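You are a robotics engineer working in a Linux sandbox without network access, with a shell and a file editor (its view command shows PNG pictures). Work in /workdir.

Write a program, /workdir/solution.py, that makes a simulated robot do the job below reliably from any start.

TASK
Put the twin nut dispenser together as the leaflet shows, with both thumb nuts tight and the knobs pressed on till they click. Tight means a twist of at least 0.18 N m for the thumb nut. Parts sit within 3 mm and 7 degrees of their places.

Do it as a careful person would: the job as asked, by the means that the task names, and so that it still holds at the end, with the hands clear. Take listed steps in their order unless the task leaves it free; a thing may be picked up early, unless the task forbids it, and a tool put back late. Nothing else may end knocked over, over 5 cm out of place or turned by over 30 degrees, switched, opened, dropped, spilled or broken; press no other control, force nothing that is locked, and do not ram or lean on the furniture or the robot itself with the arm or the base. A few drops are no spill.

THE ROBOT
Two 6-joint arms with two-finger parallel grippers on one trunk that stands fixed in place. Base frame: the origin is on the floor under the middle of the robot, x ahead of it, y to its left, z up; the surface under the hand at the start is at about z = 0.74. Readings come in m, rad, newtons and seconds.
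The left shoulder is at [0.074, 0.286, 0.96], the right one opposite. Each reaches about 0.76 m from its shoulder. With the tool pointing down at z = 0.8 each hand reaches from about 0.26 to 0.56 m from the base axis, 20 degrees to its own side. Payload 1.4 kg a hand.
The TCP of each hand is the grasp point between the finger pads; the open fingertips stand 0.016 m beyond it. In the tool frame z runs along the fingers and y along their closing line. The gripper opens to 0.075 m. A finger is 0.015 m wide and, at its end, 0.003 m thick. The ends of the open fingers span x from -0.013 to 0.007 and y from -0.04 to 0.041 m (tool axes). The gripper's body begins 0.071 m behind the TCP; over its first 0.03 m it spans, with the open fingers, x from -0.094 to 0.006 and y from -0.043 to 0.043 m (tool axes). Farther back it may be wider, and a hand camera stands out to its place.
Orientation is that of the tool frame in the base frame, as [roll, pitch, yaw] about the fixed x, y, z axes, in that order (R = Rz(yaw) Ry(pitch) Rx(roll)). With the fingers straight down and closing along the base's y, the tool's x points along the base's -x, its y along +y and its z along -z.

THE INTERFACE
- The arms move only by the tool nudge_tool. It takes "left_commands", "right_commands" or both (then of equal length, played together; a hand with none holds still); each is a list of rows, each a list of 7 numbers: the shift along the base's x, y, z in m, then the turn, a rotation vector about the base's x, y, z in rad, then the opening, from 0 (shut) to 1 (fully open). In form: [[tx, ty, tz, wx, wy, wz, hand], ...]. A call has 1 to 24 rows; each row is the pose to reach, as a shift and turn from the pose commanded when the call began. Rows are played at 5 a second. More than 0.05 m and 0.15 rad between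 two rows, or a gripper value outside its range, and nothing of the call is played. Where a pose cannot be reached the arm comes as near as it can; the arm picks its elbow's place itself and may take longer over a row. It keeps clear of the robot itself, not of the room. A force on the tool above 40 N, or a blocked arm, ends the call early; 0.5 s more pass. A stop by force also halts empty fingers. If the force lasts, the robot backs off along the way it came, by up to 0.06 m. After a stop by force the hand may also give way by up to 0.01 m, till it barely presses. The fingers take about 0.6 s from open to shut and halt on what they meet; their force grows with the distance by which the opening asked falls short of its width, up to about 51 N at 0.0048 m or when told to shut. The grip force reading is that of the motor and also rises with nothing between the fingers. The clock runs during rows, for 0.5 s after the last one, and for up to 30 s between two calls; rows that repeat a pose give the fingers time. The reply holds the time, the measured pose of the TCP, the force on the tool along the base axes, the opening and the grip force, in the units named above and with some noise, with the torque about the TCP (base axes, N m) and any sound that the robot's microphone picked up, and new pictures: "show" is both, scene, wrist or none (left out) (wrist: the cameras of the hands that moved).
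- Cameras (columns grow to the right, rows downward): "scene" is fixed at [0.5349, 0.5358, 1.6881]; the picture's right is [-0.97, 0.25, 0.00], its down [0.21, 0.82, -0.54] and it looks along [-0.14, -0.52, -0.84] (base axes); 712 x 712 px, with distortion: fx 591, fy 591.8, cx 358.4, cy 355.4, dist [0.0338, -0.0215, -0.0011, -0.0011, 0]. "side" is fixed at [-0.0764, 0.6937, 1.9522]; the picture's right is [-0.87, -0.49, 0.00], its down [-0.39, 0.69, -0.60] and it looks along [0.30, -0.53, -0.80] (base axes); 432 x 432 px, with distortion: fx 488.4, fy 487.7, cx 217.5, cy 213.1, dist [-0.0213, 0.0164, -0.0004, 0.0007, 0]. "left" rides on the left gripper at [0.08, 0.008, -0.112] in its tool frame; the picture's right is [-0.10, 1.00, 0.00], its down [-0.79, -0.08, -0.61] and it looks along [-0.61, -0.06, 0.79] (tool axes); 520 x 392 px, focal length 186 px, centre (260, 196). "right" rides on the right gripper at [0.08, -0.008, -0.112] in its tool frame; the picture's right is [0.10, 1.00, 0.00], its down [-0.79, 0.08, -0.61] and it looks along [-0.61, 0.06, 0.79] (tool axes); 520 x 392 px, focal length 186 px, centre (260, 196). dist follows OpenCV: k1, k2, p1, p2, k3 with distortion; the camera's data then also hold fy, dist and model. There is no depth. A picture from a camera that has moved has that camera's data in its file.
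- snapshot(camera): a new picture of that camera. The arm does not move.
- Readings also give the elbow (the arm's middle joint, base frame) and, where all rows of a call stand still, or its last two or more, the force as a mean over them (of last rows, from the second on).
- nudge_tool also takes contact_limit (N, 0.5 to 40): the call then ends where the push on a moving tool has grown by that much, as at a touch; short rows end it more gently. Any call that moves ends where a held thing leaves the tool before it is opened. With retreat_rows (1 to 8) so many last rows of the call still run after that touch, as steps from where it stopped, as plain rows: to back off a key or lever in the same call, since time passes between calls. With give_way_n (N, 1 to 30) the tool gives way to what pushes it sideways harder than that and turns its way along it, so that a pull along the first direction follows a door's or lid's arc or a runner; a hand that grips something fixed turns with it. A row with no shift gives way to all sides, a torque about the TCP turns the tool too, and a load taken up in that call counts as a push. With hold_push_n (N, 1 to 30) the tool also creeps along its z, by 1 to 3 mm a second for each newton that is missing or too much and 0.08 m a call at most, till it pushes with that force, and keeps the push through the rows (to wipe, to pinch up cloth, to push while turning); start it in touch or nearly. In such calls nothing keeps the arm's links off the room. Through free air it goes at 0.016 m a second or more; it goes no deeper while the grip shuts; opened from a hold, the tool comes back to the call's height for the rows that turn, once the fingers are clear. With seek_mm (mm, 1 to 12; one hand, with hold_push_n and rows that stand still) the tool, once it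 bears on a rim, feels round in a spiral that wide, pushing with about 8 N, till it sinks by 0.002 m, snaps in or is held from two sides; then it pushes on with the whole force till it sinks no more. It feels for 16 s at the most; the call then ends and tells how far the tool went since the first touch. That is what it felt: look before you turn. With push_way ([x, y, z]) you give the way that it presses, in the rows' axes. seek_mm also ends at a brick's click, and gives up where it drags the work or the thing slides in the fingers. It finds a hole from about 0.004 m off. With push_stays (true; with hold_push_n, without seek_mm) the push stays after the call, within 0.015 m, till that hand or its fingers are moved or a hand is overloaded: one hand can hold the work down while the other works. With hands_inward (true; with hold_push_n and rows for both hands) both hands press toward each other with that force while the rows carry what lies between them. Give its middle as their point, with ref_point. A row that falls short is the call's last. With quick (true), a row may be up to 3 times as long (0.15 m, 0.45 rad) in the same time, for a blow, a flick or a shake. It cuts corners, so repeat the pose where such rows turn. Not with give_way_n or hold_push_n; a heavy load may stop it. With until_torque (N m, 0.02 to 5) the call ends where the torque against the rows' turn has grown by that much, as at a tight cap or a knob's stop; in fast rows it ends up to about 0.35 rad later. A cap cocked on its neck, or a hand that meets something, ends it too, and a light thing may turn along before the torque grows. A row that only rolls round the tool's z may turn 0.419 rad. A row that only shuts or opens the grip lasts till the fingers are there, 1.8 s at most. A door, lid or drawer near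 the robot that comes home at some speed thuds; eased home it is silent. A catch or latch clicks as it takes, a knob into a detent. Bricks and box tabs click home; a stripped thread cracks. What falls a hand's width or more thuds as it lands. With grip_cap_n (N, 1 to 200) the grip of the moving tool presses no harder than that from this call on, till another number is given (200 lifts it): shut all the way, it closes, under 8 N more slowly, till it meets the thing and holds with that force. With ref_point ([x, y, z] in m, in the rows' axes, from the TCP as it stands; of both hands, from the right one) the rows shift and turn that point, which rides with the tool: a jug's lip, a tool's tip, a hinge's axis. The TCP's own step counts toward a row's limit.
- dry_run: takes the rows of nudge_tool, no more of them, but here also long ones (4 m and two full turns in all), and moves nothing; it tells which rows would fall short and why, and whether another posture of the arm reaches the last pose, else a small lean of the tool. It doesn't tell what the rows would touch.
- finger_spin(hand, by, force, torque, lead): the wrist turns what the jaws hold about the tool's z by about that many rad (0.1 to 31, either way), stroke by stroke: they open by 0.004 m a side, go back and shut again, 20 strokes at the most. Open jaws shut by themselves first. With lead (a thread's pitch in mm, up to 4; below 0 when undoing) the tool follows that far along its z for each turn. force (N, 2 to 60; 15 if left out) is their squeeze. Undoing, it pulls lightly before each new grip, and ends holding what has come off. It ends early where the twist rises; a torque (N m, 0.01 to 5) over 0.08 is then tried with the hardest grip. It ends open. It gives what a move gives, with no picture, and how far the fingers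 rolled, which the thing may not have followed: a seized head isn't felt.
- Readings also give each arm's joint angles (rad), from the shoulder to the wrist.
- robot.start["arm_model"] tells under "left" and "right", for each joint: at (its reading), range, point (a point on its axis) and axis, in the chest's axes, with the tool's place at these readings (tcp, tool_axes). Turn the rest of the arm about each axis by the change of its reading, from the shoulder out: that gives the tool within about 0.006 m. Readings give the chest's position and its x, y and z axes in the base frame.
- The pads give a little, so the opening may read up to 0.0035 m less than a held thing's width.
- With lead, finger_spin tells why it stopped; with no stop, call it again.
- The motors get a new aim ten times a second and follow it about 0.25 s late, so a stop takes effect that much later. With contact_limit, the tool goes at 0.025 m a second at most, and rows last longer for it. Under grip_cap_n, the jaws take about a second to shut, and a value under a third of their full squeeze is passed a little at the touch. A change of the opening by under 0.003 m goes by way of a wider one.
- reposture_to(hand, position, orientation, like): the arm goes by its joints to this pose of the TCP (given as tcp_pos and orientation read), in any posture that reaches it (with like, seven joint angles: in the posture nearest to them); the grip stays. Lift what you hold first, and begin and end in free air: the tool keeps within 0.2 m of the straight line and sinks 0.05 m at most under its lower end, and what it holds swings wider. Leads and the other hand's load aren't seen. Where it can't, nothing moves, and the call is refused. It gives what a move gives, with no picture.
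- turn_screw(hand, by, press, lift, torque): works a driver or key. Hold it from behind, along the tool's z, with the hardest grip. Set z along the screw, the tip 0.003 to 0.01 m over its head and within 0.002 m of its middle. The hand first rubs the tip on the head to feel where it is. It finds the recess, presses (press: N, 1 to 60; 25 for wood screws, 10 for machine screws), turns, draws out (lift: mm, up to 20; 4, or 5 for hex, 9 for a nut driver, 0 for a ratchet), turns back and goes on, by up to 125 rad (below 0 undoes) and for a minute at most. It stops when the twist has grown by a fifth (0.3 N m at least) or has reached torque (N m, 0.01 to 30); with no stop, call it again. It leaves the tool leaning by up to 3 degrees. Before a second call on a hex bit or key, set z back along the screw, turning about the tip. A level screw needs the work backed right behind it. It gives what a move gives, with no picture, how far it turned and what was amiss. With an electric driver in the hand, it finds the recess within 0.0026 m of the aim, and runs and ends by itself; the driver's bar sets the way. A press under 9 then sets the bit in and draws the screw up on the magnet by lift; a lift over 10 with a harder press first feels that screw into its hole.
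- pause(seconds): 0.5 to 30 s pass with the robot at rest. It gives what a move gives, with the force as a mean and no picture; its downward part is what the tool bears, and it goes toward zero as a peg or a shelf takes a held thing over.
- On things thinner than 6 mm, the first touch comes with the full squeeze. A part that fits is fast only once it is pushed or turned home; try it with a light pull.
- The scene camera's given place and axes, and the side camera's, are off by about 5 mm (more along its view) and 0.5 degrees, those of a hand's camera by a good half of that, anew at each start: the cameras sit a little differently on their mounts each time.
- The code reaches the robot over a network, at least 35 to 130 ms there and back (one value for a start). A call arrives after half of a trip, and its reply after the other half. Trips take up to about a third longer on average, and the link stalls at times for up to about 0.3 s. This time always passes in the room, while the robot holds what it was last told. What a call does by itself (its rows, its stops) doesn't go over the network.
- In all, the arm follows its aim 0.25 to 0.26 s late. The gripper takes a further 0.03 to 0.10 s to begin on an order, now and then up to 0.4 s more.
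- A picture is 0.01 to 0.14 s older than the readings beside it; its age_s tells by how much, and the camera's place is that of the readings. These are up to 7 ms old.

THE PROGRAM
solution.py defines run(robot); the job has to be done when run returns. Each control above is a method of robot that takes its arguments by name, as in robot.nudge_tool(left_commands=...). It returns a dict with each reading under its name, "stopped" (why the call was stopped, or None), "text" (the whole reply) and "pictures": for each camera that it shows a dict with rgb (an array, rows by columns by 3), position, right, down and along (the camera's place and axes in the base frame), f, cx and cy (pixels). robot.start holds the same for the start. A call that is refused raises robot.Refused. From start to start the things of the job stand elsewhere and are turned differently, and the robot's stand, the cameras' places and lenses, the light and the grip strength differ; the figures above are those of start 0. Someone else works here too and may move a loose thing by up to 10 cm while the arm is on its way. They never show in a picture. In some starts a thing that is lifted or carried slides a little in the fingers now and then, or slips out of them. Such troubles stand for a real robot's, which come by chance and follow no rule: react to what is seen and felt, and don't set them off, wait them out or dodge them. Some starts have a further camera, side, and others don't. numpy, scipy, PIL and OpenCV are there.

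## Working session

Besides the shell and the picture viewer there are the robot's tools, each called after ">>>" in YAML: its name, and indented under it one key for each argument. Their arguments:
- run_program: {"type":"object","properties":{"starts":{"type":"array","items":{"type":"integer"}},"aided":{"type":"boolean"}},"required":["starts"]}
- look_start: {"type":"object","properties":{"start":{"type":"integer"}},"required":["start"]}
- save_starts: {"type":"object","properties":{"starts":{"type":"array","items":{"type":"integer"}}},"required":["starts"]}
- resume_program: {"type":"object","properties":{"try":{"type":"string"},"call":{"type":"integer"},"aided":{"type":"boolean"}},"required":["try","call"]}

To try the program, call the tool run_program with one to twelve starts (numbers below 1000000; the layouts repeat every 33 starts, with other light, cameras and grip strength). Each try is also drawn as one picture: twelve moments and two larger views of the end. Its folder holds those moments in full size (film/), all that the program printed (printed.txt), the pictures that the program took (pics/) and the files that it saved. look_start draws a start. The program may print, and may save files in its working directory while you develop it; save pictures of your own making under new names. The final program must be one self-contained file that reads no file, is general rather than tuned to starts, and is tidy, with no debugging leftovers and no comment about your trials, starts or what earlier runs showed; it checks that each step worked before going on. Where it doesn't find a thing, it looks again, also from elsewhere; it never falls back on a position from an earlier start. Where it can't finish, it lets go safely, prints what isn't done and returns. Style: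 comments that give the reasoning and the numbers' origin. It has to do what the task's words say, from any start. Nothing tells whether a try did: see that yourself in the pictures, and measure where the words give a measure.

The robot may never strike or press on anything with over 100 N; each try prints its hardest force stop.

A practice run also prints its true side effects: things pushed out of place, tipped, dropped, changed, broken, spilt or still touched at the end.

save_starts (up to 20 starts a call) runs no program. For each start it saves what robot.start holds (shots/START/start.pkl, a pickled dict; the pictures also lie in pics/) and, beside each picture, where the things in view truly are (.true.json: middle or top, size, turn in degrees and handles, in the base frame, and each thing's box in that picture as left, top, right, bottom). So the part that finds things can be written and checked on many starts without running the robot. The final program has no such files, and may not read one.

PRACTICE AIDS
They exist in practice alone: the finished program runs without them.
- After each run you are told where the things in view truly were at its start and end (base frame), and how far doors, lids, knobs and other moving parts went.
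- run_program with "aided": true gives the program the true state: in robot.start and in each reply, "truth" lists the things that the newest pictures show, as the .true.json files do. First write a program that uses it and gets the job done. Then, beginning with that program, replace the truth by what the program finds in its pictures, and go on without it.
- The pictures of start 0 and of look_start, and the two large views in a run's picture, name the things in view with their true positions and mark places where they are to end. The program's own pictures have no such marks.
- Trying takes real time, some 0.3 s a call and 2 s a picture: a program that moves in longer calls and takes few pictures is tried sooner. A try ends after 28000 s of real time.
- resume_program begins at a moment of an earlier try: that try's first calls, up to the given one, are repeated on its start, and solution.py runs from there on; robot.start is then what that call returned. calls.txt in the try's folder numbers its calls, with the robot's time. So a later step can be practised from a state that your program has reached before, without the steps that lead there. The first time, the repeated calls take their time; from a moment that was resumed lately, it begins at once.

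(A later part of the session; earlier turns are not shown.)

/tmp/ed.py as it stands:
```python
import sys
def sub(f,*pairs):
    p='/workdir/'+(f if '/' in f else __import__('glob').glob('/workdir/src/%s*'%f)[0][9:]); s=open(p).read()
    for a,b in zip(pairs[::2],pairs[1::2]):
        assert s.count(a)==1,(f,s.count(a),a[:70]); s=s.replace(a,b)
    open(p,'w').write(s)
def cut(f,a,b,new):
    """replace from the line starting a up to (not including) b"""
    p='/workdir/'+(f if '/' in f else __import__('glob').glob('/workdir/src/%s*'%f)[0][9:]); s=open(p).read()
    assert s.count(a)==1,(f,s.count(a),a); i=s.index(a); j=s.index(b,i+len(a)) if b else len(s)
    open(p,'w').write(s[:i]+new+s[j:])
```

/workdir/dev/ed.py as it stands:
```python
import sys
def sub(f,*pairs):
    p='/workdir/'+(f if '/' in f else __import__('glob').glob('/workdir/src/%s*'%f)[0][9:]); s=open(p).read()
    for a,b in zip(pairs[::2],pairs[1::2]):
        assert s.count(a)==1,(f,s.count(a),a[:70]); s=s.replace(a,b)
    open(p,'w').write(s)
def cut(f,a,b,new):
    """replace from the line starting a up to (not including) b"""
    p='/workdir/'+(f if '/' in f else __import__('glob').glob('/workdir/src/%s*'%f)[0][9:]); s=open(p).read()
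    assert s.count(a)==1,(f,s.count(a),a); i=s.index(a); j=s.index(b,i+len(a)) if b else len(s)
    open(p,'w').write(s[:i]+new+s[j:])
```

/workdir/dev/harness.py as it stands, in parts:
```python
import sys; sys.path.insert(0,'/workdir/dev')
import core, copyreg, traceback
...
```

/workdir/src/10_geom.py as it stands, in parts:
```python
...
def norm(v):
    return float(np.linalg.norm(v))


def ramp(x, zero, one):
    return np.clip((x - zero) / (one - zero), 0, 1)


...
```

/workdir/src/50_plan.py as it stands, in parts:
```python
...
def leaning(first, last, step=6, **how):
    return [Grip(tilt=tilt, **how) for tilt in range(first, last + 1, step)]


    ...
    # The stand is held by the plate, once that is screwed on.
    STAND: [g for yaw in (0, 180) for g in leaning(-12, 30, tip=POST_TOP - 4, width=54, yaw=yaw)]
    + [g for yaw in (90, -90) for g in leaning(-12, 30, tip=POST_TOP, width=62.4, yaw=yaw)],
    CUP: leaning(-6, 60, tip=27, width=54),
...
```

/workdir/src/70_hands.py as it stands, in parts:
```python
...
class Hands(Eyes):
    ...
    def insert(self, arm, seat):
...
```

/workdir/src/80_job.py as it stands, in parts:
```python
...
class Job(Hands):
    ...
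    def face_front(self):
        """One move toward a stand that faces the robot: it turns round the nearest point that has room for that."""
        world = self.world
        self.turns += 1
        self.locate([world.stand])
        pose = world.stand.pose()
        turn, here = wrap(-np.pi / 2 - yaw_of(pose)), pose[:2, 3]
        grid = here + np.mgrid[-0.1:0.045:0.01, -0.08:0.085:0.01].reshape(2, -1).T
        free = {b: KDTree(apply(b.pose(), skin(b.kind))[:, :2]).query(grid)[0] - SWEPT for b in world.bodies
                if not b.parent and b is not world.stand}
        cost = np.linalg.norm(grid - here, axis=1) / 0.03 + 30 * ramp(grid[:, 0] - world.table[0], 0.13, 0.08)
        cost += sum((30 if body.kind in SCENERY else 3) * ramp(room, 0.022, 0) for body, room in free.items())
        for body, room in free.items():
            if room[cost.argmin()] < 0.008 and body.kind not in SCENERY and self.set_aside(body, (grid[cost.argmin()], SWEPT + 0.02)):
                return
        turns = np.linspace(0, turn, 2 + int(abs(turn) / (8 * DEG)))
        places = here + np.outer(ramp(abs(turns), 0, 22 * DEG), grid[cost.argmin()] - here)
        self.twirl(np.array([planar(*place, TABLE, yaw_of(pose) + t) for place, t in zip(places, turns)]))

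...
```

View /workdir/v/a.png

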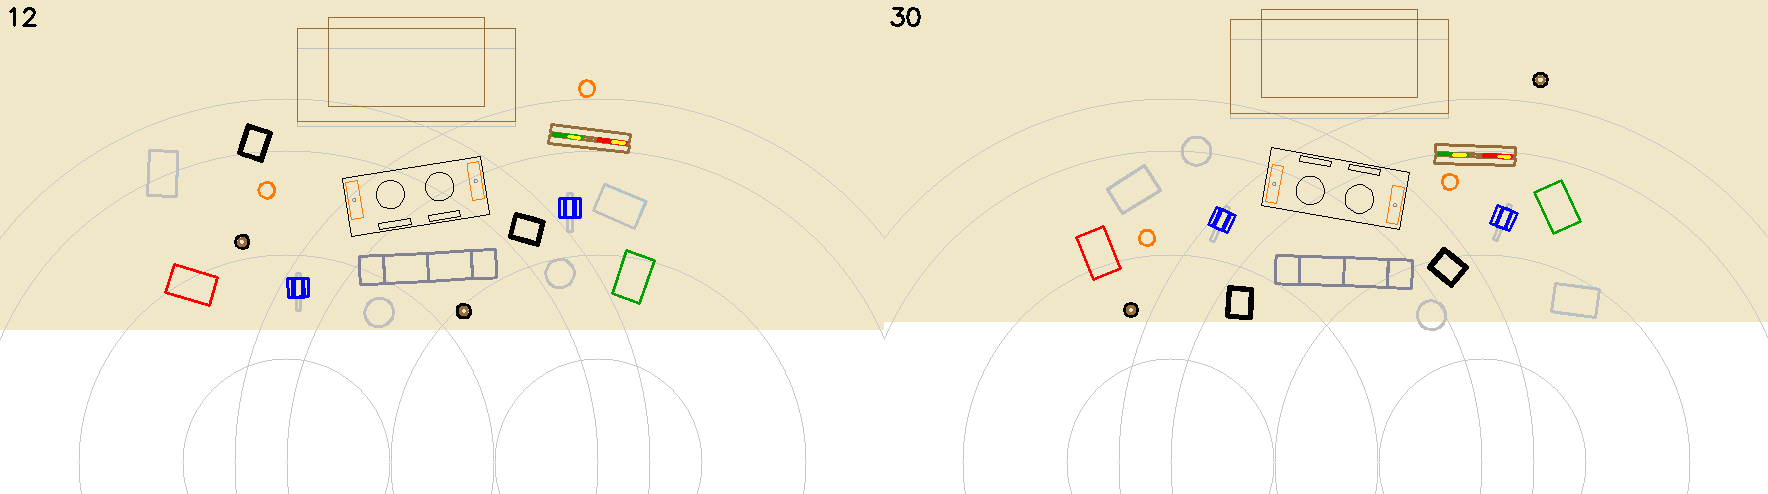

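```bash
cd /workdir/dev && cat > /tmp/e.py <<'EOF'
import sys; sys.path.insert(0,'/workdir/dev')
from ed import *
sub('50','leaning(-12, 30, tip=POST_TOP - 4','leaning(-12, 48, tip=POST_TOP - 4','leaning(-12, 30, tip=POST_TOP, ','leaning(-12, 48, tip=POST_TOP, ')
sub('80','''        cost += sum((30 if''','''        # Far from the arms, a hand has to lean over and cannot turn far.
        cost += 6 * ramp(np.min([np.linalg.norm(grid - arm.foot[:2], axis=1) for arm in world.arms.values()], 0), 0.46, 0.6)
        cost += sum((30 if''')
EOF
python3 /tmp/e.py; (python3 mock.py 30 1 2 3 4 5 6 8 9 10 13 14 15 16 17 > /tmp/mA.txt 2>&1 & python3 mock.py 20 7 18 19 21 22 23 24 25 26 27 28 29 31 32 0 11 > /tmp/mB.txt 2>&1; wait); cat /tmp/mA.txt /tmp/mB.txt
```

```text
30 DONE 17 t 816 calls 435 cpu 19 [] hop.r66 D,[-0.119,-0.016,0.000]> RAKET cup.r30 cup.l36 pla.l42 nut.l36 nut.r48 T(right 48 0.054 17 of 23) T(right 12 0.0624 8 of 8) hou.r18 hou.l24 whe.r18 whe.l24 kno.l36 kno.r36 hop.r24 hop.l30 lid.r30 lid.l42 tic.r42 tic.r42
1 DONE 17 t 754 calls 403 cpu 22 [] cup.l36 cup.r36 pla.l42 nut.r30 nut.l42 hou.l42 hou.r48 whe.l42 whe.r54 kno.r24 kno.l36 hop.l48 hop.r60> hop.r48 lid.l54 lid.r54 tic.r60 tic.r42
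2 DONE 17 t 730 calls 388 cpu 18 [] cup.r24 cup.l30 pla.r36 nut.r24 nut.l24 hou.r30 hou.l36 whe.r36 whe.l36 kno.l24 kno.r48 hop.l42 hop.r36 lid.l48 lid.r48 tic.r42 tic.r42
3 DONE 17 t 672 calls 337 cpu 17 [] cup.r18 cup.l24 pla.r24 nut.r18 nut.r42 hou.r24 hou.l30 whe.r24 whe.l36 kno.l30 kno.r30 hop.l36 hop.r30 lid.r36 lid.l54 tic.r42 tic.r42
4 DONE 17 t 763 calls 411 cpu 16 [] cup.l30 cup.r36 pla.l36 nut.r24 nut.l36 hou.l36 hou.r42 whe.l36 whe.r54 kno.r24 kno.l42 hop.l42 hop.r48 lid.l48 lid.r54 tic.r42 tic.l42 tic.r42
5 DONE 17 t 683 calls 347 cpu 21 [] A nut.l36> cup.l18 cup.r18 pla.l30 nut.l18 nut.r24 hou.r24 hou.l24 whe.l30 whe.r30 kno.r30 kno.l30 hop.l30 hop.r48 lid.l42 lid.r42 tic.r48 tic.r42
6 DONE 17 t 823 calls 434 cpu 25 [] A kno.l42> cup.l30 cup.l42 pla.l30 nut.l24 nut.r48 hou.l30 hou.r18> hou.l36 whe.l30 whe.r18> whe.l36 kno.r24 kno.r24 hop.l42 hop.r42> hop.l48 lid.l42 lid.r12> lid.l48 tic.r48 tic.l42 tic.r48
8 DONE 17 t 726 calls 388 cpu 16 [] cup.r36 cup.l48 pla.r42 nut.r36 nut.l42 hou.r42 hou.l60 whe.r42 whe.l54 kno.l24 kno.r36 hop.r48 hop.l48 lid.r54 lid.r54 tic.r48 tic.r42
9 DONE 17 t 676 calls 334 cpu 20 [] cup.l12 cup.r18 pla.l12 nut.r18 nut.l12 hou.r30 hou.l24 whe.l18 whe.r30 kno.l36 kno.r36 hop.l36 hop.r36 lid.l30 lid.l48 tic.r42 tic.r42
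10 DONE 17 t 694 calls 355 cpu 19 [] cup.r18 cup.l30 pla.r24 nut.l18 nut.r30 hou.r24 hou.l30 whe.r24 whe.l36 kno.l42 kno.r30 hop.r30 hop.l36 lid.r36 lid.l54 tic.r42 tic.r42
13 DONE 17 t 674 calls 348 cpu 16 [] cup.r30 cup.l42 pla.l18 nut.l18 nut.r48 hou.l18 hou.r42 whe.l18 whe.r48 kno.r30 kno.l30 hop.l30 hop.r48 lid.l30 lid.r54 tic.r48 tic.r42
14 DONE 17 t 693 calls 358 cpu 19 [] cup.r12 cup.l30 pla.r18 nut.l24 nut.r48 hou.r18 hou.l42 whe.r18 whe.l42 kno.l30 kno.l48 hop.r24 hop.l48 lid.r30 lid.l54 tic.r42 tic.r42
15 DONE 17 t 759 calls 395 cpu 23 [] A kno.l36> cup.l18 cup.l48 pla.l24 nut.l24 nut.r42 hou.l48 hou.r66 whe.l24 whe.l54 kno.r24 kno.r30 hop.l48 hop.r42> hop.l42 lid.l36 lid.r12> lid.l42 tic.r54 tic.l42 tic.r54
16 DONE 17 t 733 calls 380 cpu 23 [] cup.r12 cup.l36 pla.r18 nut.r18 nut.r24 hou.r18 hou.l48 whe.r18 whe.l54 kno.r18> kno.l24 kno.r18> kno.l36 hop.r30 hop.l48 lid.r30 lid.l54 tic.r42 tic.r42
17 DONE 17 t 759 calls 403 cpu 17 [] cup.r36 cup.l42 pla.l36 nut.r24 nut.l36 T(left 30 0.0624 14 of 22) T(left 6 0.054 9 of 9) hou.l12 hou.r36 whe.l12 whe.r36 kno.r36 kno.l48 hop.l18 hop.r48 lid.l24 lid.r54 tic.r42 tic.r42
20 DONE 17 t 715 calls 371 cpu 20 [] cup.l12 cup.l18 pla.l6 nut.l18 nut.r36 T(left 0 0.054 21 of 21) hou.l12 hou.l48 whe.l12 whe.l42 kno.r42 kno.l18> kno.r42 hop.l42 hop.r48 lid.l18 lid.r54 tic.r60 tic.r42
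7 DONE 17 t 677 calls 347 cpu 24 [] cup.r12 cup.r18 pla.r0 nut.r18 nut.r0 hou.r12 hou.r-6 whe.r18 whe.r18 kno.l48 kno.r-18 hop.r30 hop.r36 lid.l12> lid.r18 lid.r42> lid.r18 tic.r60 tic.r42
18 DONE 17 t 659 calls 323 cpu 41 [] RAKEF cup.l0 RAKEF cup.r0 RAKEF pla.l-6 hop.l12 D,[0.061,-0.035,0.000]> RAKET nut.r18 nut.r48 hou.l12 hou.r-6 whe.l12 whe.r24 kno.l24 hop.l24 hop.r30 lid.l24 lid.r30 tic.r42 tic.r42
19 DONE 17 t 817 calls 426 cpu 31 [] hop.l66 D,[-0.049,-0.049,0.000]> RAKET hop.l60 D,[-0.069,-0.009,0.000]> RAKET cup.l12 cup.l30 pla.l18 nut.l18 nut.l24 hou.l18 hou.r54> hou.l24 whe.l18 whe.l30 kno.l18> kno.r24 kno.r54 hop.l30 hop.r12> hop.l36 lid.l36 lid.l54> lid.l30 tic.l60 tic.l42
21 DONE 17 t 674 calls 354 cpu 18 [] cup.r18 cup.r24 pla.r24 nut.l30 nut.r36 hou.r24 hou.l48 whe.r24 whe.l48 kno.l24 kno.r24 hop.r42 hop.l48 lid.r36 lid.l54 tic.r60 tic.r54
22 DONE 17 t 727 calls 391 cpu 19 [] cup.r30 cup.r36 pla.r42 nut.r24 nut.l36 hou.r36 hou.r48 whe.r36 whe.l48 kno.l24 kno.r30 hop.l48 hop.r48> hop.r42 lid.r48 lid.l54 tic.r54 tic.r54
23 DONE 17 t 675 calls 343 cpu 22 [] cup.r12 cup.r18 pla.r0> pla.r18 nut.l24 nut.r12 hou.r18 hou.r48 whe.r18 whe.l36 kno.l30 kno.l36 hop.r30 hop.l48 lid.r30 lid.l48 tic.r42 tic.r42
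24 DONE 17 t 702 calls 350 cpu 17 [] cup.r18 cup.l24 pla.r30 nut.l24 nut.r42 hou.l30 hou.r36 whe.l36 whe.r42 kno.l30 kno.r36 hop.r30 hop.l36 lid.r42 lid.l42 tic.r42 tic.r42
25 DONE 17 t 745 calls 375 cpu 20 [] cup.r18 cup.l18 pla.l30 nut.r12 nut.l18 T(right 24 0.054 19 of 23) T(right 0 0.054 5 of 5) hou.r18 hou.l18 whe.r18 whe.l18 kno.r48 kno.l48 hop.r30 hop.l36 lid.r24 lid.l36 tic.r42 tic.r42
26 DONE 17 t 716 calls 367 cpu 19 [] cup.r12 cup.l30 pla.r18 nut.r18 nut.l24 hou.r18 hou.l42 whe.r18 whe.l42 kno.l30 kno.r36 hop.l42 hop.r54 lid.r30 lid.l54 tic.r42 tic.r42
27 DONE 17 t 653 calls 331 cpu 14 [] cup.l18 cup.r30 pla.l30 nut.r24 nut.l12 hou.r36 hou.l18 whe.l30 whe.r36 kno.l24 hop.r42 hop.l48 lid.l42 lid.l54 tic.r42 tic.r42
28 DONE 17 t 697 calls 365 cpu 18 [] cup.l12 cup.r30 pla.l18 nut.l18 nut.l30 hou.l12 hou.r42 whe.l18 whe.r42 kno.r36 kno.l36 hop.l30 hop.r18> hop.l42 lid.l54 lid.r54 tic.r48 tic.r42
29 DONE 17 t 668 calls 340 cpu 24 [] cup.l6 cup.l42 pla.l18 nut.l18 nut.l18 hou.l6 hou.l24 whe.l12 whe.l12 kno.l-18 kno.l24> kno.r42 hop.l48 hop.l66> hop.l18 lid.l30 lid.l18 tic.l42 tic.l42
31 DONE 17 t 688 calls 351 cpu 19 [] cup.r18 cup.l24 pla.r24 nut.r18 nut.l24 hou.l30 hou.r30 whe.r30 whe.l30 kno.r30 kno.l30 hop.r30 hop.l36 lid.l42 lid.r48 tic.r48 tic.r42
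32 DONE 17 t 682 calls 345 cpu 18 [] cup.l24 cup.l24 pla.l30 nut.l36 nut.r48 hou.l30 hou.r48 whe.l30 whe.r42 kno.r24 kno.l48 hop.l36 hop.r48 lid.l42 lid.r54 tic.r54 tic.r42
0 DONE 17 t 677 calls 345 cpu 18 [] cup.r18 cup.l30 pla.r24 nut.r24 nut.l24 hou.r24 hou.l36 whe.r24 whe.l36 kno.l36 kno.l30 hop.r30 hop.l42 lid.r36 lid.l48 tic.r42 tic.r42
11 DONE 17 t 714 calls 361 cpu 20 [] hop.r48 D,[-0.043,-0.056,0.000]> RAKET cup.l18 cup.r30 pla.l24 nut.l18 nut.l36 hou.l24 hou.r60 whe.l24 whe.r42 kno.r24 kno.l30 hop.l36 hop.r48 lid.l36 lid.r54 tic.r42 tic.r42
```

```bash
cd /workdir && rm -rf snap/027 && cp -r src snap/027 && cat solution.py && cat dev/summ.py && df -h /workdir | tail -1
```

```text
import sys; sys.path.insert(0,'/workdir/dev')
from ex import *
def run(robot): main(robot)
import sys,re,glob
for f in sorted(glob.glob(f'/workdir/runs/{int(sys.argv[1]):03d}_*/log.txt')):
    L=open(f).read().split('\n'); out=[]; cur=None
    for l in L+['== end call 0 t 0']:
        m=re.match(r'== (.*) call (\d+) t ([\d.]+)',l)
        if m:
            if cur: out.append('%s%s%s:%d%s'%(cur['n'],cur['p'],cur['d'],float(m[3])-cur['t'] if float(m[3]) else 0,cur['e']))
            cur=dict(n=m[1].split()[-1][:4],t=float(m[3]),p='',d='',e='')
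        elif cur:
            m=re.search(r'(?:pick .*|sweep) (left|right) (?:tilt )?(-?\d+)',l)
            if m: cur['p']='.'+m[1][0]+m[2]
            for k,c in ('put down','>'),('RUB','r'),('enter False','X'),('press False','P'),('TROUBLE','!'),('LOST','L'):
                if k in l: cur['e']+=c
    print(f.split('/')[3],*out)
/dev/vda        252G  4.8G   77G   6% /
```

>>> run_program:
  starts: [12,19,30,20,7,17,23,3,18,29]
  aided: true

```text
start 12: the program ran to its end; ended at 1805 s after 1046 calls; force stops 0; side effects: none; picture: runs/027_start12/film.png
truly, at the start (base frame, m): dispenser stand middle [0.572, 0.05, 0.795], turned -81.0 degrees; bridge plate middle [0.436, 0.027, 0.745], turned -87.0 degrees; catch cup middle [0.349, 0.121, 0.761], turned -69.0 degrees; wheel housing middle [0.675, 0.36, 0.771], turned -18.0 degrees; paddle wheel middle [0.388, 0.276, 0.758], turned -89.0 degrees; hopper middle [0.616, 0.537, 0.794], turned 178.0 degrees; red hopper lid middle [0.402, 0.481, 0.754], turned 74.0 degrees; red price ticket middle [0.678, -0.327, 0.769], turned -97.0 degrees; catch cup middle [0.424, -0.227, 0.761], turned 132.0 degrees; wheel housing middle [0.509, -0.163, 0.771], turned -105.0 degrees; paddle wheel middle [0.541, -0.246, 0.758], turned -90.0 degrees; hopper middle [0.553, -0.342, 0.794], turned -113.0 degrees; green hopper lid middle [0.417, -0.368, 0.754], turned -19.0 degrees; green price ticket middle [0.688, -0.242, 0.769], turned -97.0 degrees; thumb nut middle [0.485, 0.384, 0.748], turned 20.0 degrees; wheel knob middle [0.584, 0.337, 0.749], turned -155.0 degrees
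truly, at the end (base frame, m): dispenser stand middle [0.573, 0.05, 0.795], turned -81.0 degrees; bridge plate middle [0.584, 0.053, 0.833], turned -80.0 degrees; catch cup middle [0.577, 0.1, 0.777], turned -90.0 degrees; wheel housing middle [0.577, 0.101, 0.846], turned -80.0 degrees; paddle wheel middle [0.568, 0.098, 0.864], turned -80.0 degrees; hopper middle [0.577, 0.101, 0.924], turned 100.0 degrees; red hopper lid middle [0.577, 0.1, 0.984], turned 100.0 degrees; red price ticket middle [0.518, 0.089, 0.777], turned -81.0 degrees; catch cup middle [0.593, 0.006, 0.777], turned 126.0 degrees; wheel housing middle [0.592, 0.006, 0.846], turned -80.0 degrees; paddle wheel middle [0.583, 0.005, 0.864], turned -80.0 degrees; hopper middle [0.592, 0.006, 0.924], turned -81.0 degrees; green hopper lid middle [0.593, 0.006, 0.984], turned -81.0 degrees; green price ticket middle [0.535, -0.005, 0.777], turned -80.0 degrees; thumb nut middle [0.565, 0.169, 0.846], turned -50.0 degrees; wheel knob middle [0.552, 0.0, 0.864], turned 100.0 degrees
DONE | placed 17 | t 1805 wall 4006 cpu 172 MB 303 | ['253 the thumb nut does not go in', '309 the thumb nut does not go in', '369 the thumb nut does not go in', '429 the thumb nut does not go in', '499 the thumb nut does not go in', '555 the thumb nut does not go in', '888 the knob does not go in']

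start 19: the program ran to its end; ended at 2284 s after 1289 calls; force stops 0; side effects: none; picture: runs/027_start19/film.png
truly, at the start (base frame, m): dispenser stand middle [0.522, 0.27, 0.795], turned -82.0 degrees; bridge plate middle [0.399, 0.326, 0.745], turned -91.0 degrees; catch cup middle [0.426, 0.737, 0.761], turned 79.0 degrees; wheel housing middle [0.314, 0.349, 0.771], turned 176.0 degrees; paddle wheel middle [0.519, 0.595, 0.758], turned -87.0 degrees; hopper middle [0.345, 0.581, 0.794], turned 38.0 degrees; red hopper lid middle [0.69, 0.666, 0.754], turned 42.0 degrees; red price ticket middle [0.584, -0.024, 0.769], turned -69.0 degrees; catch cup middle [0.297, 0.147, 0.761], turned -86.0 degrees; wheel housing middle [0.669, -0.089, 0.771], turned 160.0 degrees; paddle wheel middle [0.328, 0.041, 0.758], turned -77.0 degrees; hopper middle [0.537, -0.145, 0.794], turned 134.0 degrees; green hopper lid middle [0.357, -0.057, 0.754], turned -47.0 degrees; green price ticket middle [0.554, 0.056, 0.769], turned -69.0 degrees; thumb nut middle [0.459, 0.526, 0.748], turned -26.0 degrees; wheel knob middle [0.323, 0.476, 0.749], turned -163.0 degrees
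truly, at the end (base frame, m): dispenser stand middle [0.524, 0.271, 0.795], turned -82.0 degrees; bridge plate middle [0.536, 0.272, 0.833], turned -82.0 degrees; catch cup middle [0.542, 0.224, 0.777], turned 27.0 degrees; wheel housing middle [0.529, 0.32, 0.846], turned 98.0 degrees; paddle wheel middle [0.533, 0.224, 0.864], turned -83.0 degrees; hopper middle [0.53, 0.32, 0.924], turned 98.0 degrees; red hopper lid middle [0.53, 0.32, 0.984], turned -82.0 degrees; red price ticket middle [0.473, 0.313, 0.777], turned -82.0 degrees; catch cup middle [0.527, 0.321, 0.777], turned -48.0 degrees; wheel housing middle [0.543, 0.224, 0.846], turned -83.0 degrees; paddle wheel middle [0.52, 0.318, 0.864], turned -82.0 degrees; hopper middle [0.543, 0.224, 0.924], turned -83.0 degrees; green hopper lid middle [0.544, 0.224, 0.984], turned 97.0 degrees; green price ticket middle [0.485, 0.217, 0.777], turned -83.0 degrees; thumb nut middle [0.519, 0.389, 0.846], turned -100.0 degrees; wheel knob middle [0.502, 0.22, 0.864], turned 97.0 degrees
DONE | placed 17 | t 2284 wall 5770 cpu 194 MB 243 | ['455 the knob does not go in', '558 the knob does not go in', '671 the knob does not go in', '794 the knob does not go in', '966 the knob does not go in', '1082 the knob does not go in']

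start 30: the program ran to its end; ended at 1324 s after 734 calls; force stops 1, the hardest at 40 N; side effects: none; picture: runs/027_start30/film.png
truly, at the start (base frame, m): dispenser stand middle [0.587, -0.019, 0.795], turned 80.0 degrees; bridge plate middle [0.427, -0.034, 0.745], turned -92.0 degrees; catch cup middle [0.659, 0.249, 0.761], turned -6.0 degrees; wheel housing middle [0.368, 0.166, 0.771], turned 177.0 degrees; paddle wheel middle [0.519, 0.204, 0.758], turned -115.0 degrees; hopper middle [0.585, 0.37, 0.794], turned -58.0 degrees; red hopper lid middle [0.464, 0.437, 0.754], turned -158.0 degrees; red price ticket middle [0.65, -0.33, 0.769], turned -92.0 degrees; catch cup middle [0.344, -0.203, 0.761], turned 78.0 degrees; wheel housing middle [0.436, -0.234, 0.771], turned -129.0 degrees; paddle wheel middle [0.522, -0.339, 0.758], turned -112.0 degrees; hopper middle [0.372, -0.48, 0.794], turned -98.0 degrees; green hopper lid middle [0.552, -0.445, 0.754], turned 24.0 degrees; green price ticket middle [0.654, -0.244, 0.769], turned -92.0 degrees; thumb nut middle [0.354, 0.375, 0.748], turned -89.0 degrees; wheel knob middle [0.492, 0.344, 0.749], turned -164.0 degrees
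truly, at the end (base frame, m): dispenser stand middle [0.482, -0.021, 0.795], turned -84.0 degrees; bridge plate middle [0.493, -0.019, 0.833], turned 96.0 degrees; catch cup middle [0.497, -0.067, 0.777], turned 180.0 degrees; wheel housing middle [0.488, 0.029, 0.846], turned 96.0 degrees; paddle wheel middle [0.482, 0.028, 0.864], turned -84.0 degrees; hopper middle [0.489, 0.029, 0.924], turned -84.0 degrees; red hopper lid middle [0.488, 0.028, 0.984], turned -84.0 degrees; red price ticket middle [0.432, 0.022, 0.777], turned -84.0 degrees; catch cup middle [0.488, 0.028, 0.777], turned -52.0 degrees; wheel housing middle [0.499, -0.067, 0.846], turned -84.0 degrees; paddle wheel middle [0.49, -0.067, 0.864], turned -84.0 degrees; hopper middle [0.5, -0.066, 0.924], turned 96.0 degrees; green hopper lid middle [0.499, -0.066, 0.984], turned 96.0 degrees; green price ticket middle [0.444, -0.073, 0.777], turned -84.0 degrees; thumb nut middle [0.506, -0.137, 0.846], turned 23.0 degrees; wheel knob middle [0.458, -0.071, 0.864], turned 96.0 degrees
DONE | placed 17 | t 1324 wall 3008 cpu 120 MB 245 | ['238 stopped in row 4 (right hand): the force on the tool passed ', '333 stopped in row 4 (left hand): the held thing left the tool; ', '404 the housing does not go in', '614 the fingers do not get round the hopper']

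start 20: the program ran to its end; ended at 1261 s after 548 calls; force stops 0; side effects: none; picture: runs/027_start20/film.png
truly, at the start (base frame, m): dispenser stand middle [0.474, 0.181, 0.795], turned 111.0 degrees; bridge plate middle [0.289, 0.15, 0.745], turned -106.0 degrees; catch cup middle [0.342, 0.384, 0.761], turned -58.0 degrees; wheel housing middle [0.277, 0.468, 0.771], turned -95.0 degrees; paddle wheel middle [0.436, 0.386, 0.758], turned -87.0 degrees; hopper middle [0.632, 0.458, 0.794], turned 56.0 degrees; red hopper lid middle [0.286, 0.581, 0.754], turned 37.0 degrees; red price ticket middle [0.566, -0.208, 0.769], turned -89.0 degrees; catch cup middle [0.466, -0.021, 0.761], turned 96.0 degrees; wheel housing middle [0.358, -0.209, 0.771], turned 164.0 degrees; paddle wheel middle [0.417, -0.14, 0.758], turned -90.0 degrees; hopper middle [0.473, -0.235, 0.794], turned 90.0 degrees; green hopper lid middle [0.437, -0.351, 0.754], turned 129.0 degrees; green price ticket middle [0.563, -0.122, 0.769], turned -89.0 degrees; thumb nut middle [0.404, 0.598, 0.748], turned 73.0 degrees; wheel knob middle [0.48, 0.507, 0.749], turned 124.0 degrees
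truly, at the end (base frame, m): dispenser stand middle [0.407, 0.175, 0.795], turned -94.0 degrees; bridge plate middle [0.419, 0.174, 0.833], turned 86.0 degrees; catch cup middle [0.414, 0.126, 0.777], turned 71.0 degrees; wheel housing middle [0.415, 0.127, 0.846], turned -94.0 degrees; paddle wheel middle [0.408, 0.127, 0.864], turned -94.0 degrees; hopper middle [0.423, 0.223, 0.924], turned 87.0 degrees; red hopper lid middle [0.423, 0.223, 0.984], turned -93.0 degrees; red price ticket middle [0.566, -0.208, 0.769], turned -89.0 degrees; catch cup middle [0.42, 0.222, 0.777], turned -88.0 degrees; wheel housing middle [0.423, 0.223, 0.846], turned -93.0 degrees; paddle wheel middle [0.414, 0.224, 0.864], turned -93.0 degrees; hopper middle [0.295, 0.003, 0.768], turned 57.0 degrees; green hopper lid middle [0.417, 0.131, 0.896], turned -94.0 degrees; green price ticket middle [0.563, -0.122, 0.769], turned -89.0 degrees; thumb nut middle [0.411, 0.057, 0.846], turned 131.0 degrees; wheel knob middle [0.376, 0.129, 0.864], turned 86.0 degrees
FAILED something has been moved | placed 14 | t 1261 wall 2608 cpu 173 MB 323 | ['214 the housing lies otherwise than it seemed', '257 the paddle wheel lies otherwise than it seemed', '357 stopped in row 10 (right hand): the held thing left the tool', '415 something has been moved', '452 the green lid is not in its seat', '461 something has been moved', '472 something has been moved', '484 something has been moved', '494 something has been moved', '504 something has been moved', '514 something has been moved', '523 something has been moved', '530 something has been moved', '545 something has been moved']

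start 7: the program ran to its end; ended at 1363 s after 690 calls; force stops 0; side effects: none; picture: runs/027_start7/film.png
truly, at the start (base frame, m): dispenser stand middle [0.407, -0.341, 0.795], turned -90.0 degrees; bridge plate middle [0.284, -0.3, 0.745], turned -94.0 degrees; catch cup middle [0.306, 0.144, 0.761], turned 79.0 degrees; wheel housing middle [0.211, -0.235, 0.771], turned 89.0 degrees; paddle wheel middle [0.414, 0.002, 0.758], turned -55.0 degrees; hopper middle [0.531, -0.01, 0.794], turned -50.0 degrees; red hopper lid middle [0.244, 0.038, 0.754], turned -63.0 degrees; red price ticket middle [0.497, -0.615, 0.769], turned -85.0 degrees; catch cup middle [0.295, -0.548, 0.761], turned 16.0 degrees; wheel housing middle [0.235, -0.643, 0.771], turned 169.0 degrees; paddle wheel middle [0.384, -0.524, 0.758], turned -85.0 degrees; hopper middle [0.313, -0.805, 0.794], turned -157.0 degrees; green hopper lid middle [0.485, -0.743, 0.754], turned -27.0 degrees; green price ticket middle [0.489, -0.529, 0.769], turned -85.0 degrees; thumb nut middle [0.265, -0.125, 0.748], turned -157.0 degrees; wheel knob middle [0.197, -0.122, 0.749], turned 167.0 degrees
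truly, at the end (base frame, m): dispenser stand middle [0.407, -0.341, 0.795], turned -90.0 degrees; bridge plate middle [0.418, -0.341, 0.833], turned -90.0 degrees; catch cup middle [0.418, -0.389, 0.777], turned 3.0 degrees; wheel housing middle [0.418, -0.293, 0.846], turned 90.0 degrees; paddle wheel middle [0.409, -0.388, 0.864], turned -92.0 degrees; hopper middle [0.418, -0.389, 0.924], turned -92.0 degrees; red hopper lid middle [0.419, -0.292, 0.984], turned -90.0 degrees; red price ticket middle [0.363, -0.292, 0.777], turned -90.0 degrees; catch cup middle [0.418, -0.293, 0.777], turned 62.0 degrees; wheel housing middle [0.418, -0.388, 0.846], turned -91.0 degrees; paddle wheel middle [0.409, -0.293, 0.864], turned -90.0 degrees; hopper middle [0.419, -0.292, 0.924], turned -90.0 degrees; green hopper lid middle [0.418, -0.389, 0.984], turned -93.0 degrees; green price ticket middle [0.363, -0.389, 0.777], turned -90.0 degrees; thumb nut middle [0.418, -0.459, 0.846], turned 63.0 degrees; wheel knob middle [0.378, -0.293, 0.864], turned -90.0 degrees
DONE | placed 17 | t 1362 wall 3080 cpu 121 MB 256 | ['163 the thumb nut is not tight', '170 stopped in row 5 (right hand): the held thing left the tool;', '174 the arm fell short', '189 stopped in row 7 (right hand): the held thing left the tool;', '417 the paddle wheel lies otherwise than it seemed', '438 the arm fell short', '448 the fingers do not get round the knob']

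start 17: the program ran to its end; ended at 1265 s after 671 calls; force stops 0; side effects: none; picture: runs/027_start17/film.png
truly, at the start (base frame, m): dispenser stand middle [0.58, 0.032, 0.795], turned 74.0 degrees; bridge plate middle [0.431, 0.031, 0.745], turned -97.0 degrees; catch cup middle [0.698, 0.342, 0.761], turned -81.0 degrees; wheel housing middle [0.394, 0.336, 0.771], turned 151.0 degrees; paddle wheel middle [0.523, 0.306, 0.758], turned -96.0 degrees; hopper middle [0.528, 0.431, 0.794], turned -87.0 degrees; red hopper lid middle [0.411, 0.479, 0.754], turned 175.0 degrees; red price ticket middle [0.632, -0.285, 0.769], turned -83.0 degrees; catch cup middle [0.497, -0.202, 0.761], turned 33.0 degrees; wheel housing middle [0.394, -0.246, 0.771], turned 166.0 degrees; paddle wheel middle [0.534, -0.278, 0.758], turned -96.0 degrees; hopper middle [0.692, -0.401, 0.794], turned 27.0 degrees; green hopper lid middle [0.396, -0.423, 0.754], turned -131.0 degrees; green price ticket middle [0.622, -0.2, 0.769], turned -83.0 degrees; thumb nut middle [0.649, 0.212, 0.748], turned -80.0 degrees; wheel knob middle [0.674, 0.552, 0.749], turned 67.0 degrees
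truly, at the end (base frame, m): dispenser stand middle [0.458, 0.073, 0.795], turned -88.0 degrees; bridge plate middle [0.471, 0.074, 0.833], turned 92.0 degrees; catch cup middle [0.471, 0.026, 0.777], turned 115.0 degrees; wheel housing middle [0.469, 0.121, 0.846], turned 91.0 degrees; paddle wheel middle [0.461, 0.121, 0.864], turned -87.0 degrees; hopper middle [0.47, 0.121, 0.924], turned -89.0 degrees; red hopper lid middle [0.47, 0.121, 0.984], turned 91.0 degrees; red price ticket middle [0.412, 0.121, 0.777], turned -89.0 degrees; catch cup middle [0.469, 0.121, 0.777], turned -99.0 degrees; wheel housing middle [0.472, 0.025, 0.846], turned 92.0 degrees; paddle wheel middle [0.466, 0.025, 0.864], turned -88.0 degrees; hopper middle [0.473, 0.026, 0.924], turned 92.0 degrees; green hopper lid middle [0.472, 0.026, 0.984], turned -88.0 degrees; green price ticket middle [0.414, 0.024, 0.777], turned -88.0 degrees; thumb nut middle [0.473, -0.044, 0.846], turned 46.0 degrees; wheel knob middle [0.434, 0.024, 0.864], turned 92.0 degrees
DONE | placed 17 | t 1265 wall 2879 cpu 123 MB 252 | ['219 the thumb nut does not go in']

start 23: the program ran to its end; ended at 94 s after 38 calls; force stops 0; side effects: none; picture: runs/027_start23/film.png
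truly, at the start (base frame, m): dispenser stand middle [0.472, -0.052, 0.795], turned -87.0 degrees; bridge plate middle [0.28, -0.059, 0.745], turned -90.0 degrees; catch cup middle [0.285, 0.153, 0.761], turned 67.0 degrees; wheel housing middle [0.254, 0.246, 0.771], turned 125.0 degrees; paddle wheel middle [0.499, 0.254, 0.758], turned -86.0 degrees; hopper middle [0.368, 0.344, 0.794], turned 25.0 degrees; red hopper lid middle [0.424, 0.155, 0.754], turned 34.0 degrees; red price ticket middle [0.572, -0.411, 0.769], turned -81.0 degrees; catch cup middle [0.32, -0.267, 0.761], turned -28.0 degrees; wheel housing middle [0.473, -0.251, 0.771], turned 121.0 degrees; paddle wheel middle [0.45, -0.347, 0.758], turned -75.0 degrees; hopper middle [0.475, -0.562, 0.794], turned 96.0 degrees; green hopper lid middle [0.341, -0.532, 0.754], turned 154.0 degrees; green price ticket middle [0.559, -0.326, 0.769], turned -81.0 degrees; thumb nut middle [0.579, 0.223, 0.748], turned 66.0 degrees; wheel knob middle [0.341, 0.257, 0.749], turned 145.0 degrees
truly, at the end (base frame, m): dispenser stand middle [0.472, -0.052, 0.795], turned -87.0 degrees; bridge plate middle [0.28, -0.059, 0.745], turned -90.0 degrees; catch cup middle [0.48, -0.003, 0.777], turned 56.0 degrees; wheel housing middle [0.254, 0.246, 0.771], turned 125.0 degrees; paddle wheel middle [0.499, 0.254, 0.758], turned -86.0 degrees; hopper middle [0.368, 0.344, 0.794], turned 25.0 degrees; red hopper lid middle [0.424, 0.155, 0.754], turned 34.0 degrees; red price ticket middle [0.572, -0.411, 0.769], turned -81.0 degrees; catch cup middle [0.487, -0.099, 0.777], turned -12.0 degrees; wheel housing middle [0.473, -0.251, 0.771], turned 121.0 degrees; paddle wheel middle [0.45, -0.347, 0.758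], turned -75.0 degrees; hopper middle [0.475, -0.562, 0.794], turned 96.0 degrees; green hopper lid middle [0.341, -0.532, 0.754], turned 154.0 degrees; green price ticket middle [0.559, -0.326, 0.769], turned -81.0 degrees; thumb nut middle [0.579, 0.223, 0.748], turned 66.0 degrees; wheel knob middle [0.341, 0.257, 0.749], turned 145.0 degrees
FAILED no grip takes the bridge plate to its place | placed 2 | t 93 wall 193 cpu 29 MB 252 | ['36 no grip takes the bridge plate to its place', '36 no grip takes the bridge plate to its place', '36 no grip takes the bridge plate to its place', '36 no grip takes the bridge plate to its place', '36 no grip takes the bridge plate to its place', '36 no grip takes the bridge plate to its place', '36 no grip takes the bridge plate to its place', '36 no grip takes the bridge plate to its place', '36 no grip takes the bridge plate to its place', '36 no grip takes the bridge plate to its place']

start 3: the program ran to its end; ended at 968 s after 454 calls; force stops 0; side effects: none; picture: runs/027_start3/film.png
truly, at the start (base frame, m): dispenser stand middle [0.49, -0.037, 0.795], turned -83.0 degrees; bridge plate middle [0.364, -0.022, 0.745], turned -91.0 degrees; catch cup middle [0.527, 0.223, 0.761], turned 146.0 degrees; wheel housing middle [0.375, 0.284, 0.771], turned 157.0 degrees; paddle wheel middle [0.397, 0.182, 0.758], turned -100.0 degrees; hopper middle [0.634, 0.257, 0.794], turned -55.0 degrees; red hopper lid middle [0.515, 0.458, 0.754], turned -165.0 degrees; red price ticket middle [0.652, -0.397, 0.769], turned -90.0 degrees; catch cup middle [0.351, -0.365, 0.761], turned -166.0 degrees; wheel housing middle [0.427, -0.237, 0.771], turned 104.0 degrees; paddle wheel middle [0.521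, -0.351, 0.758], turned -91.0 degrees; hopper middle [0.551, -0.509, 0.794], turned -19.0 degrees; green hopper lid middle [0.424, -0.489, 0.754], turned -38.0 degrees; green price ticket middle [0.652, -0.311, 0.769], turned -90.0 degrees; thumb nut middle [0.603, -0.074, 0.748], turned 6.0 degrees; wheel knob middle [0.418, 0.447, 0.749], turned -53.0 degrees
truly, at the end (base frame, m): dispenser stand middle [0.49, -0.037, 0.795], turned -83.0 degrees; bridge plate middle [0.501, -0.036, 0.833], turned -83.0 degrees; catch cup middle [0.496, 0.011, 0.777], turned 124.0 degrees; wheel housing middle [0.496, 0.012, 0.846], turned 97.0 degrees; paddle wheel middle [0.49, 0.011, 0.864], turned -83.0 degrees; hopper middle [0.497, 0.013, 0.924], turned -83.0 degrees; red hopper lid middle [0.496, 0.012, 0.984], turned 97.0 degrees; red price ticket middle [0.439, 0.006, 0.777], turned -83.0 degrees; catch cup middle [0.507, -0.083, 0.777], turned -127.0 degrees; wheel housing middle [0.507, -0.084, 0.846], turned 98.0 degrees; paddle wheel middle [0.498, -0.085, 0.864], turned -81.0 degrees; hopper middle [0.507, -0.084, 0.924], turned 99.0 degrees; green hopper lid middle [0.507, -0.084, 0.984], turned -81.0 degrees; green price ticket middle [0.448, -0.09, 0.777], turned -83.0 degrees; thumb nut middle [0.488, 0.081, 0.846], turned -73.0 degrees; wheel knob middle [0.466, -0.089, 0.864], turned 99.0 degrees
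DONE | placed 17 | t 968 wall 2248 cpu 101 MB 244 | []

start 18: the program ran to its end; ended at 114 s after 43 calls; force stops 0; side effects: none; picture: runs/027_start18/film.png
truly, at the start (base frame, m): dispenser stand middle [0.425, 0.01, 0.795], turned -68.0 degrees; bridge plate middle [0.267, 0.012, 0.745], turned -89.0 degrees; catch cup middle [0.234, 0.325, 0.761], turned 132.0 degrees; wheel housing middle [0.271, 0.234, 0.771], turned -39.0 degrees; paddle wheel middle [0.352, 0.338, 0.758], turned -101.0 degrees; hopper middle [0.502, 0.395, 0.794], turned -81.0 degrees; red hopper lid middle [0.471, 0.259, 0.754], turned -56.0 degrees; red price ticket middle [0.498, -0.352, 0.769], turned -115.0 degrees; catch cup middle [0.23, -0.213, 0.761], turned -131.0 degrees; wheel housing middle [0.227, -0.328, 0.771], turned 50.0 degrees; paddle wheel middle [0.399, -0.215, 0.758], turned -55.0 degrees; hopper middle [0.436, -0.46, 0.794], turned 171.0 degrees; green hopper lid middle [0.316, -0.445, 0.754], turned -38.0 degrees; green price ticket middle [0.535, -0.274, 0.769], turned -115.0 degrees; thumb nut middle [0.199, 0.172, 0.748], turned 115.0 degrees; wheel knob middle [0.434, 0.41, 0.749], turned -169.0 degrees
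truly, at the end (base frame, m): dispenser stand middle [0.425, 0.01, 0.795], turned -68.0 degrees; bridge plate middle [0.267, 0.012, 0.745], turned -89.0 degrees; catch cup middle [0.416, 0.059, 0.777], turned 35.0 degrees; wheel housing middle [0.271, 0.234, 0.771], turned -39.0 degrees; paddle wheel middle [0.352, 0.338, 0.758], turned -101.0 degrees; hopper middle [0.502, 0.395, 0.794], turned -81.0 degrees; red hopper lid middle [0.471, 0.259, 0.754], turned -56.0 degrees; red price ticket middle [0.498, -0.352, 0.769], turned -115.0 degrees; catch cup middle [0.455, -0.03, 0.777], turned 116.0 degrees; wheel housing middle [0.227, -0.328, 0.771], turned 50.0 degrees; paddle wheel middle [0.399, -0.215, 0.758], turned -55.0 degrees; hopper middle [0.436, -0.46, 0.794], turned 171.0 degrees; green hopper lid middle [0.316, -0.445, 0.754], turned -38.0 degrees; green price ticket middle [0.535, -0.274, 0.769], turned -115.0 degrees; thumb nut middle [0.199, 0.172, 0.748], turned 115.0 degrees; wheel knob middle [0.434, 0.41, 0.749], turned -169.0 degrees
FAILED no grip takes the bridge plate to its place | placed 2 | t 114 wall 224 cpu 33 MB 270 | ['41 no grip takes the bridge plate to its place', '41 no grip takes the bridge plate to its place', '41 no grip takes the bridge plate to its place', '41 no grip takes the bridge plate to its place', '41 no grip takes the bridge plate to its place', '41 no grip takes the bridge plate to its place', '41 no grip takes the bridge plate to its place', '41 no grip takes the bridge plate to its place', '41 no grip takes the bridge plate to its place', '41 no grip takes the bridge plate to its place']

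start 29: the program ran to its end; ended at 1138 s after 599 calls; force stops 0; side effects: none; picture: runs/027_start29/film.png
truly, at the start (base frame, m): dispenser stand middle [0.444, 0.326, 0.795], turned -93.0 degrees; bridge plate middle [0.325, 0.35, 0.745], turned -90.0 degrees; catch cup middle [0.245, 0.285, 0.761], turned -21.0 degrees; wheel housing middle [0.52, 0.587, 0.771], turned -165.0 degrees; paddle wheel middle [0.358, 0.656, 0.758], turned -78.0 degrees; hopper middle [0.513, 0.763, 0.794], turned -114.0 degrees; red hopper lid middle [0.341, 0.788, 0.754], turned 123.0 degrees; red price ticket middle [0.513, -0.018, 0.769], turned -80.0 degrees; catch cup middle [0.497, -0.132, 0.761], turned -5.0 degrees; wheel housing middle [0.313, 0.154, 0.771], turned -27.0 degrees; paddle wheel middle [0.323, 0.06, 0.758], turned -80.0 degrees; hopper middle [0.707, 0.071, 0.794], turned 110.0 degrees; green hopper lid middle [0.314, -0.039, 0.754], turned 128.0 degrees; green price ticket middle [0.498, 0.066, 0.769], turned -80.0 degrees; thumb nut middle [0.304, 0.585, 0.748], turned 63.0 degrees; wheel knob middle [0.44, 0.536, 0.749], turned 64.0 degrees
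truly, at the end (base frame, m): dispenser stand middle [0.444, 0.326, 0.795], turned -94.0 degrees; bridge plate middle [0.455, 0.326, 0.833], turned -93.0 degrees; catch cup middle [0.452, 0.277, 0.777], turned 22.0 degrees; wheel housing middle [0.458, 0.375, 0.846], turned -94.0 degrees; paddle wheel middle [0.445, 0.279, 0.864], turned -93.0 degrees; hopper middle [0.459, 0.375, 0.924], turned -94.0 degrees; red hopper lid middle [0.459, 0.375, 0.984], turned 86.0 degrees; red price ticket middle [0.402, 0.377, 0.777], turned -94.0 degrees; catch cup middle [0.46, 0.375, 0.777], turned 52.0 degrees; wheel housing middle [0.452, 0.278, 0.846], turned 87.0 degrees; paddle wheel middle [0.451, 0.376, 0.864], turned -95.0 degrees; hopper middle [0.453, 0.278, 0.924], turned 87.0 degrees; green hopper lid middle [0.453, 0.278, 0.984], turned -93.0 degrees; green price ticket middle [0.398, 0.281, 0.777], turned -94.0 degrees; thumb nut middle [0.463, 0.443, 0.846], turned 5.0 degrees; wheel knob middle [0.42, 0.378, 0.864], turned -95.0 degrees
DONE | placed 17 | t 1138 wall 2794 cpu 123 MB 266 | ['178 stopped in row 7 (left hand): the held thing left the tool; ', '377 the knob does not go in', '470 the fingers do not get round the hopper', '478 the fingers do not get round the hopper']
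```

```bash
cd /workdir/dev && python3 summ.py 27; cat pv.py zz.py rd.py
```

```text
027_start12 cup.r66:50> cup.l30:49rX cup.r42:31r plat.l42:43r nut.l24:26r scre.l24:157 nut.r42:95rXrXrXrXrXrX!> nut.r48:80rXrXrXrXrXrX!> nut.r36:86rXrXrXrXrXrX!> nut.r42:83rXrXrXrXrXrX!> nut.r36:91rXrXrXrXrXrX!> nut.r48:79rXrXrXrXrXrX!> nut.l48:81rXrXrXrXrXr scre.r54:227 hous.r48:24r hous.l48:32r whee.l36:26 whee.r48:38rr knob.l24:34 knob.r48:139rPrPPrPPrP!> knob.r30:34rX hopp.r48:44rXr hopp.l48:40rX lid.l48:28r lid.r54:65rrrXr tick.r48:34r tick.r42:0r
027_start17 cup.r30:31 cup.l48:31 plat.l36:25 nut.r24:56rXrXr scre.r30:159 nut.l36:88rXrXrXrXrXrX!> nut.l30:51rXrXrX scre.l42:172 turn:24 turn:23 hous.l12:35rXr hous.r30:30 whee.l12:27 whee.r36:31r knob.r48:51rP knob.l48:32> knob.r42:90PPP hopp.l18:32 hopp.r48:34r lid.l30:37rX lid.r48:90rXrXrXrrrX tick.r42:31r tick.r42:0
027_start18 cup.l0:28 cup.r0:37r plat:0! plat:0! plat:0! plat:0! plat:0! plat:0! plat:0! plat:0! plat:0! plat:0!
027_start19 cup.l72:44> cup.l60:51> cup.l12:33L cup.l30:34 plat.l18:22L nut.l18:29 scre.l6:140 nut.l24:33r scre.l24:168 hous.l18:30Lr hous.r60:33> hous.l18:57LrXrX whee.l18:32L whee.l30:32L knob.l18:25> knob.r24:154PPPPPP!> knob.r30:154PPPPPrrP!> knob.r36:165rPPPPrPrrP!> knob.r42:178rPrPrPrPPP!> knob.r48:81rPP knob.r48:178PPPPPP!> knob.r42:177rPrPPrrPrPrP!> knob.r48:115PPPrP hopp.l30:45Lr hopp.l36:50rXLr lid.l36:40 lid.l54:30> lid.l30:30 tick.l60:41r tick.l42:0r
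027_start20 cup.l12:22 cup.l18:24 plat.l6:23 nut.l18:34rX scre.l0:129 nut.l36:37rX scre.l18:148 turn:31 hous.l12:5! hous.l6:25 hous.l48:30 whee.l42:27 whee.l6:5! whee.l12:25 knob.r36:73PP knob.l18:31> knob.r36:35 hopp.r48:24! hopp.l36:40 hopp.r54:54L lid.l18:12! lid.l12:36rX lid.r54:30! lid.r48:31! lid.l36:36L! lid.l42:37L! lid.r54:33! lid.r48:32L! lid.l42:30L! lid.l18:29! lid.l54:21! lid.l24:0L!
027_start23 cup.r12:25 cup.r18:26 plat:0! plat:0! plat:0! plat:0! plat:0! plat:0! plat:0! plat:0! plat:0! plat:0!
027_start29 cup.l6:23 cup.l42:25 plat.l18:22 nut.l18:23 scre.l0:129 nut.l18:35rX scre.l0:138! scre.l0:12 hous.l6:37rX hous.l24:26 whee.l12:34rX whee.l12:37rX knob.l-18:37 knob.l24:26> knob.r42:124PPPPrPrrP!> knob.r36:83rPPrrP hopp.l48:38 hopp.l66:16! hopp.l66:18! hopp.l60:23> hopp.l36:27r lid.l30:36rX lid.l18:34 tick.l42:41rX tick.l42:0rXr
027_start3 cup.r18:26 cup.l24:41rX plat.r24:30 nut.r18:26 scre.r12:146 nut.r42:23 scre.l12:143 hous.r24:31r hous.l30:28 whee.r24:32r whee.l36:28 knob.l24:36 knob.r30:74PrP hopp.l36:35 hopp.r30:44rX lid.r36:29 lid.l54:83rXrXrXrXrXr tick.r42:36 tick.r42:0
027_start30 cup.r66:48> cup.r30:38L cup.l42:32 plat.l48:35rX nut.l36:39rX scre.l48:167 nut.r42:30r scre.r42:57! scre.r42:159 turn:34! turn:25 hous.r24:87rXrXrXrXrXrX!> hous.r30:45rXrXr hous.r36:51rXrX whee.l30:31r whee.r42:28 knob.l30:35 knob.r36:103PrPPr hopp.r30:20! hopp.l36:25r hopp.r36:40rXr lid.r36:24 lid.l42:31 tick.r42:39r tick.r42:0rXrXr
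027_start7 cup.r12:23 cup.r18:28 plat.r0:23 nut.r12:28r scre.r0:232! scre.r0:22!! scre.r0:30! scre.r0:144 nut.r0:39rXr scre.r0:131 hous.r12:39rX hous.r-6:32rXr whee.r18:26 whee.l18:9! whee.r18:34r knob.l48:24! knob.l48:24! knob.l48:48rPr knob.r-18:115PPrPrPrP hopp.r36:26 hopp.r36:31 lid.l6:23> lid.r24:31 lid.r48:29> lid.r24:30 tick.r54:35r tick.r42:0rXrX
from harness import *
ims=[]; cols=int(sys.argv[1])
for a in sys.argv[2:]:
    run,ns=a.split(':')
    for n in ns.split(','):
        cam='scene' if n.endswith('s') else None; n=int(n.rstrip('s')); F=[]
        while not F: F=[f for f in sorted(glob.glob(folder(run)+'/v%03d_*.jpg'%n)) if ('scene' in f)==bool(cam) and 'side' not in f]; n+=1
        im=cv2.imread(F[0])[...,::-1]; ims.append(cv2.resize(im,(560,422) if not cam else (422,422),interpolation=cv2.INTER_AREA))
grid(ims,cols)
from t_zoom import *
ims=[]
for a in sys.argv[2:]:
    run,ns,*nm=a.split(':'); LL=list(looks(run))
    for n in ns.split(','):
        L=[L for L in LL if L['n']>=int(n) and L['cam'] in('left','right')][0]; im=zoom(L,*nm,size=420,true=False); cv2.putText(im,str(L['n']),(5,22),0,.7,(255,255,0),2); ims.append(im)
grid(ims,int(sys.argv[1]))
from harness import *
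C=calls(sys.argv[1])
for a in sys.argv[2:]:
    a,_,b=a.partition('-')
    for n in range(int(a),int(b or a)+1):
        name,k,r=C[n]; side=[s for s in('left','right') if s+'_commands' in k]
        if not side: print(n,name,k); continue
        s=side[0]; rows=np.array(k[s+'_commands']); T=frame(r[s+'_tcp_pos'],Rotation.from_euler('xyz',r[s+'_orientation']).as_matrix()); q,sp=angles(1 if s=='right' else -1,T)
        extra=[l for l in r['text'].split('\n') if ':' not in l[:28] and 'joints allow' not in l]
        print(n,s[0],len(rows),'cmd',(rows[-1,:3]*1e3).round(0),'p',r[s+'_tcp_pos'],'q',q.round(2),'F',r[s+'_wrist_force'],'w',r[s+'_width'],*[e[:200] for e in extra])
```

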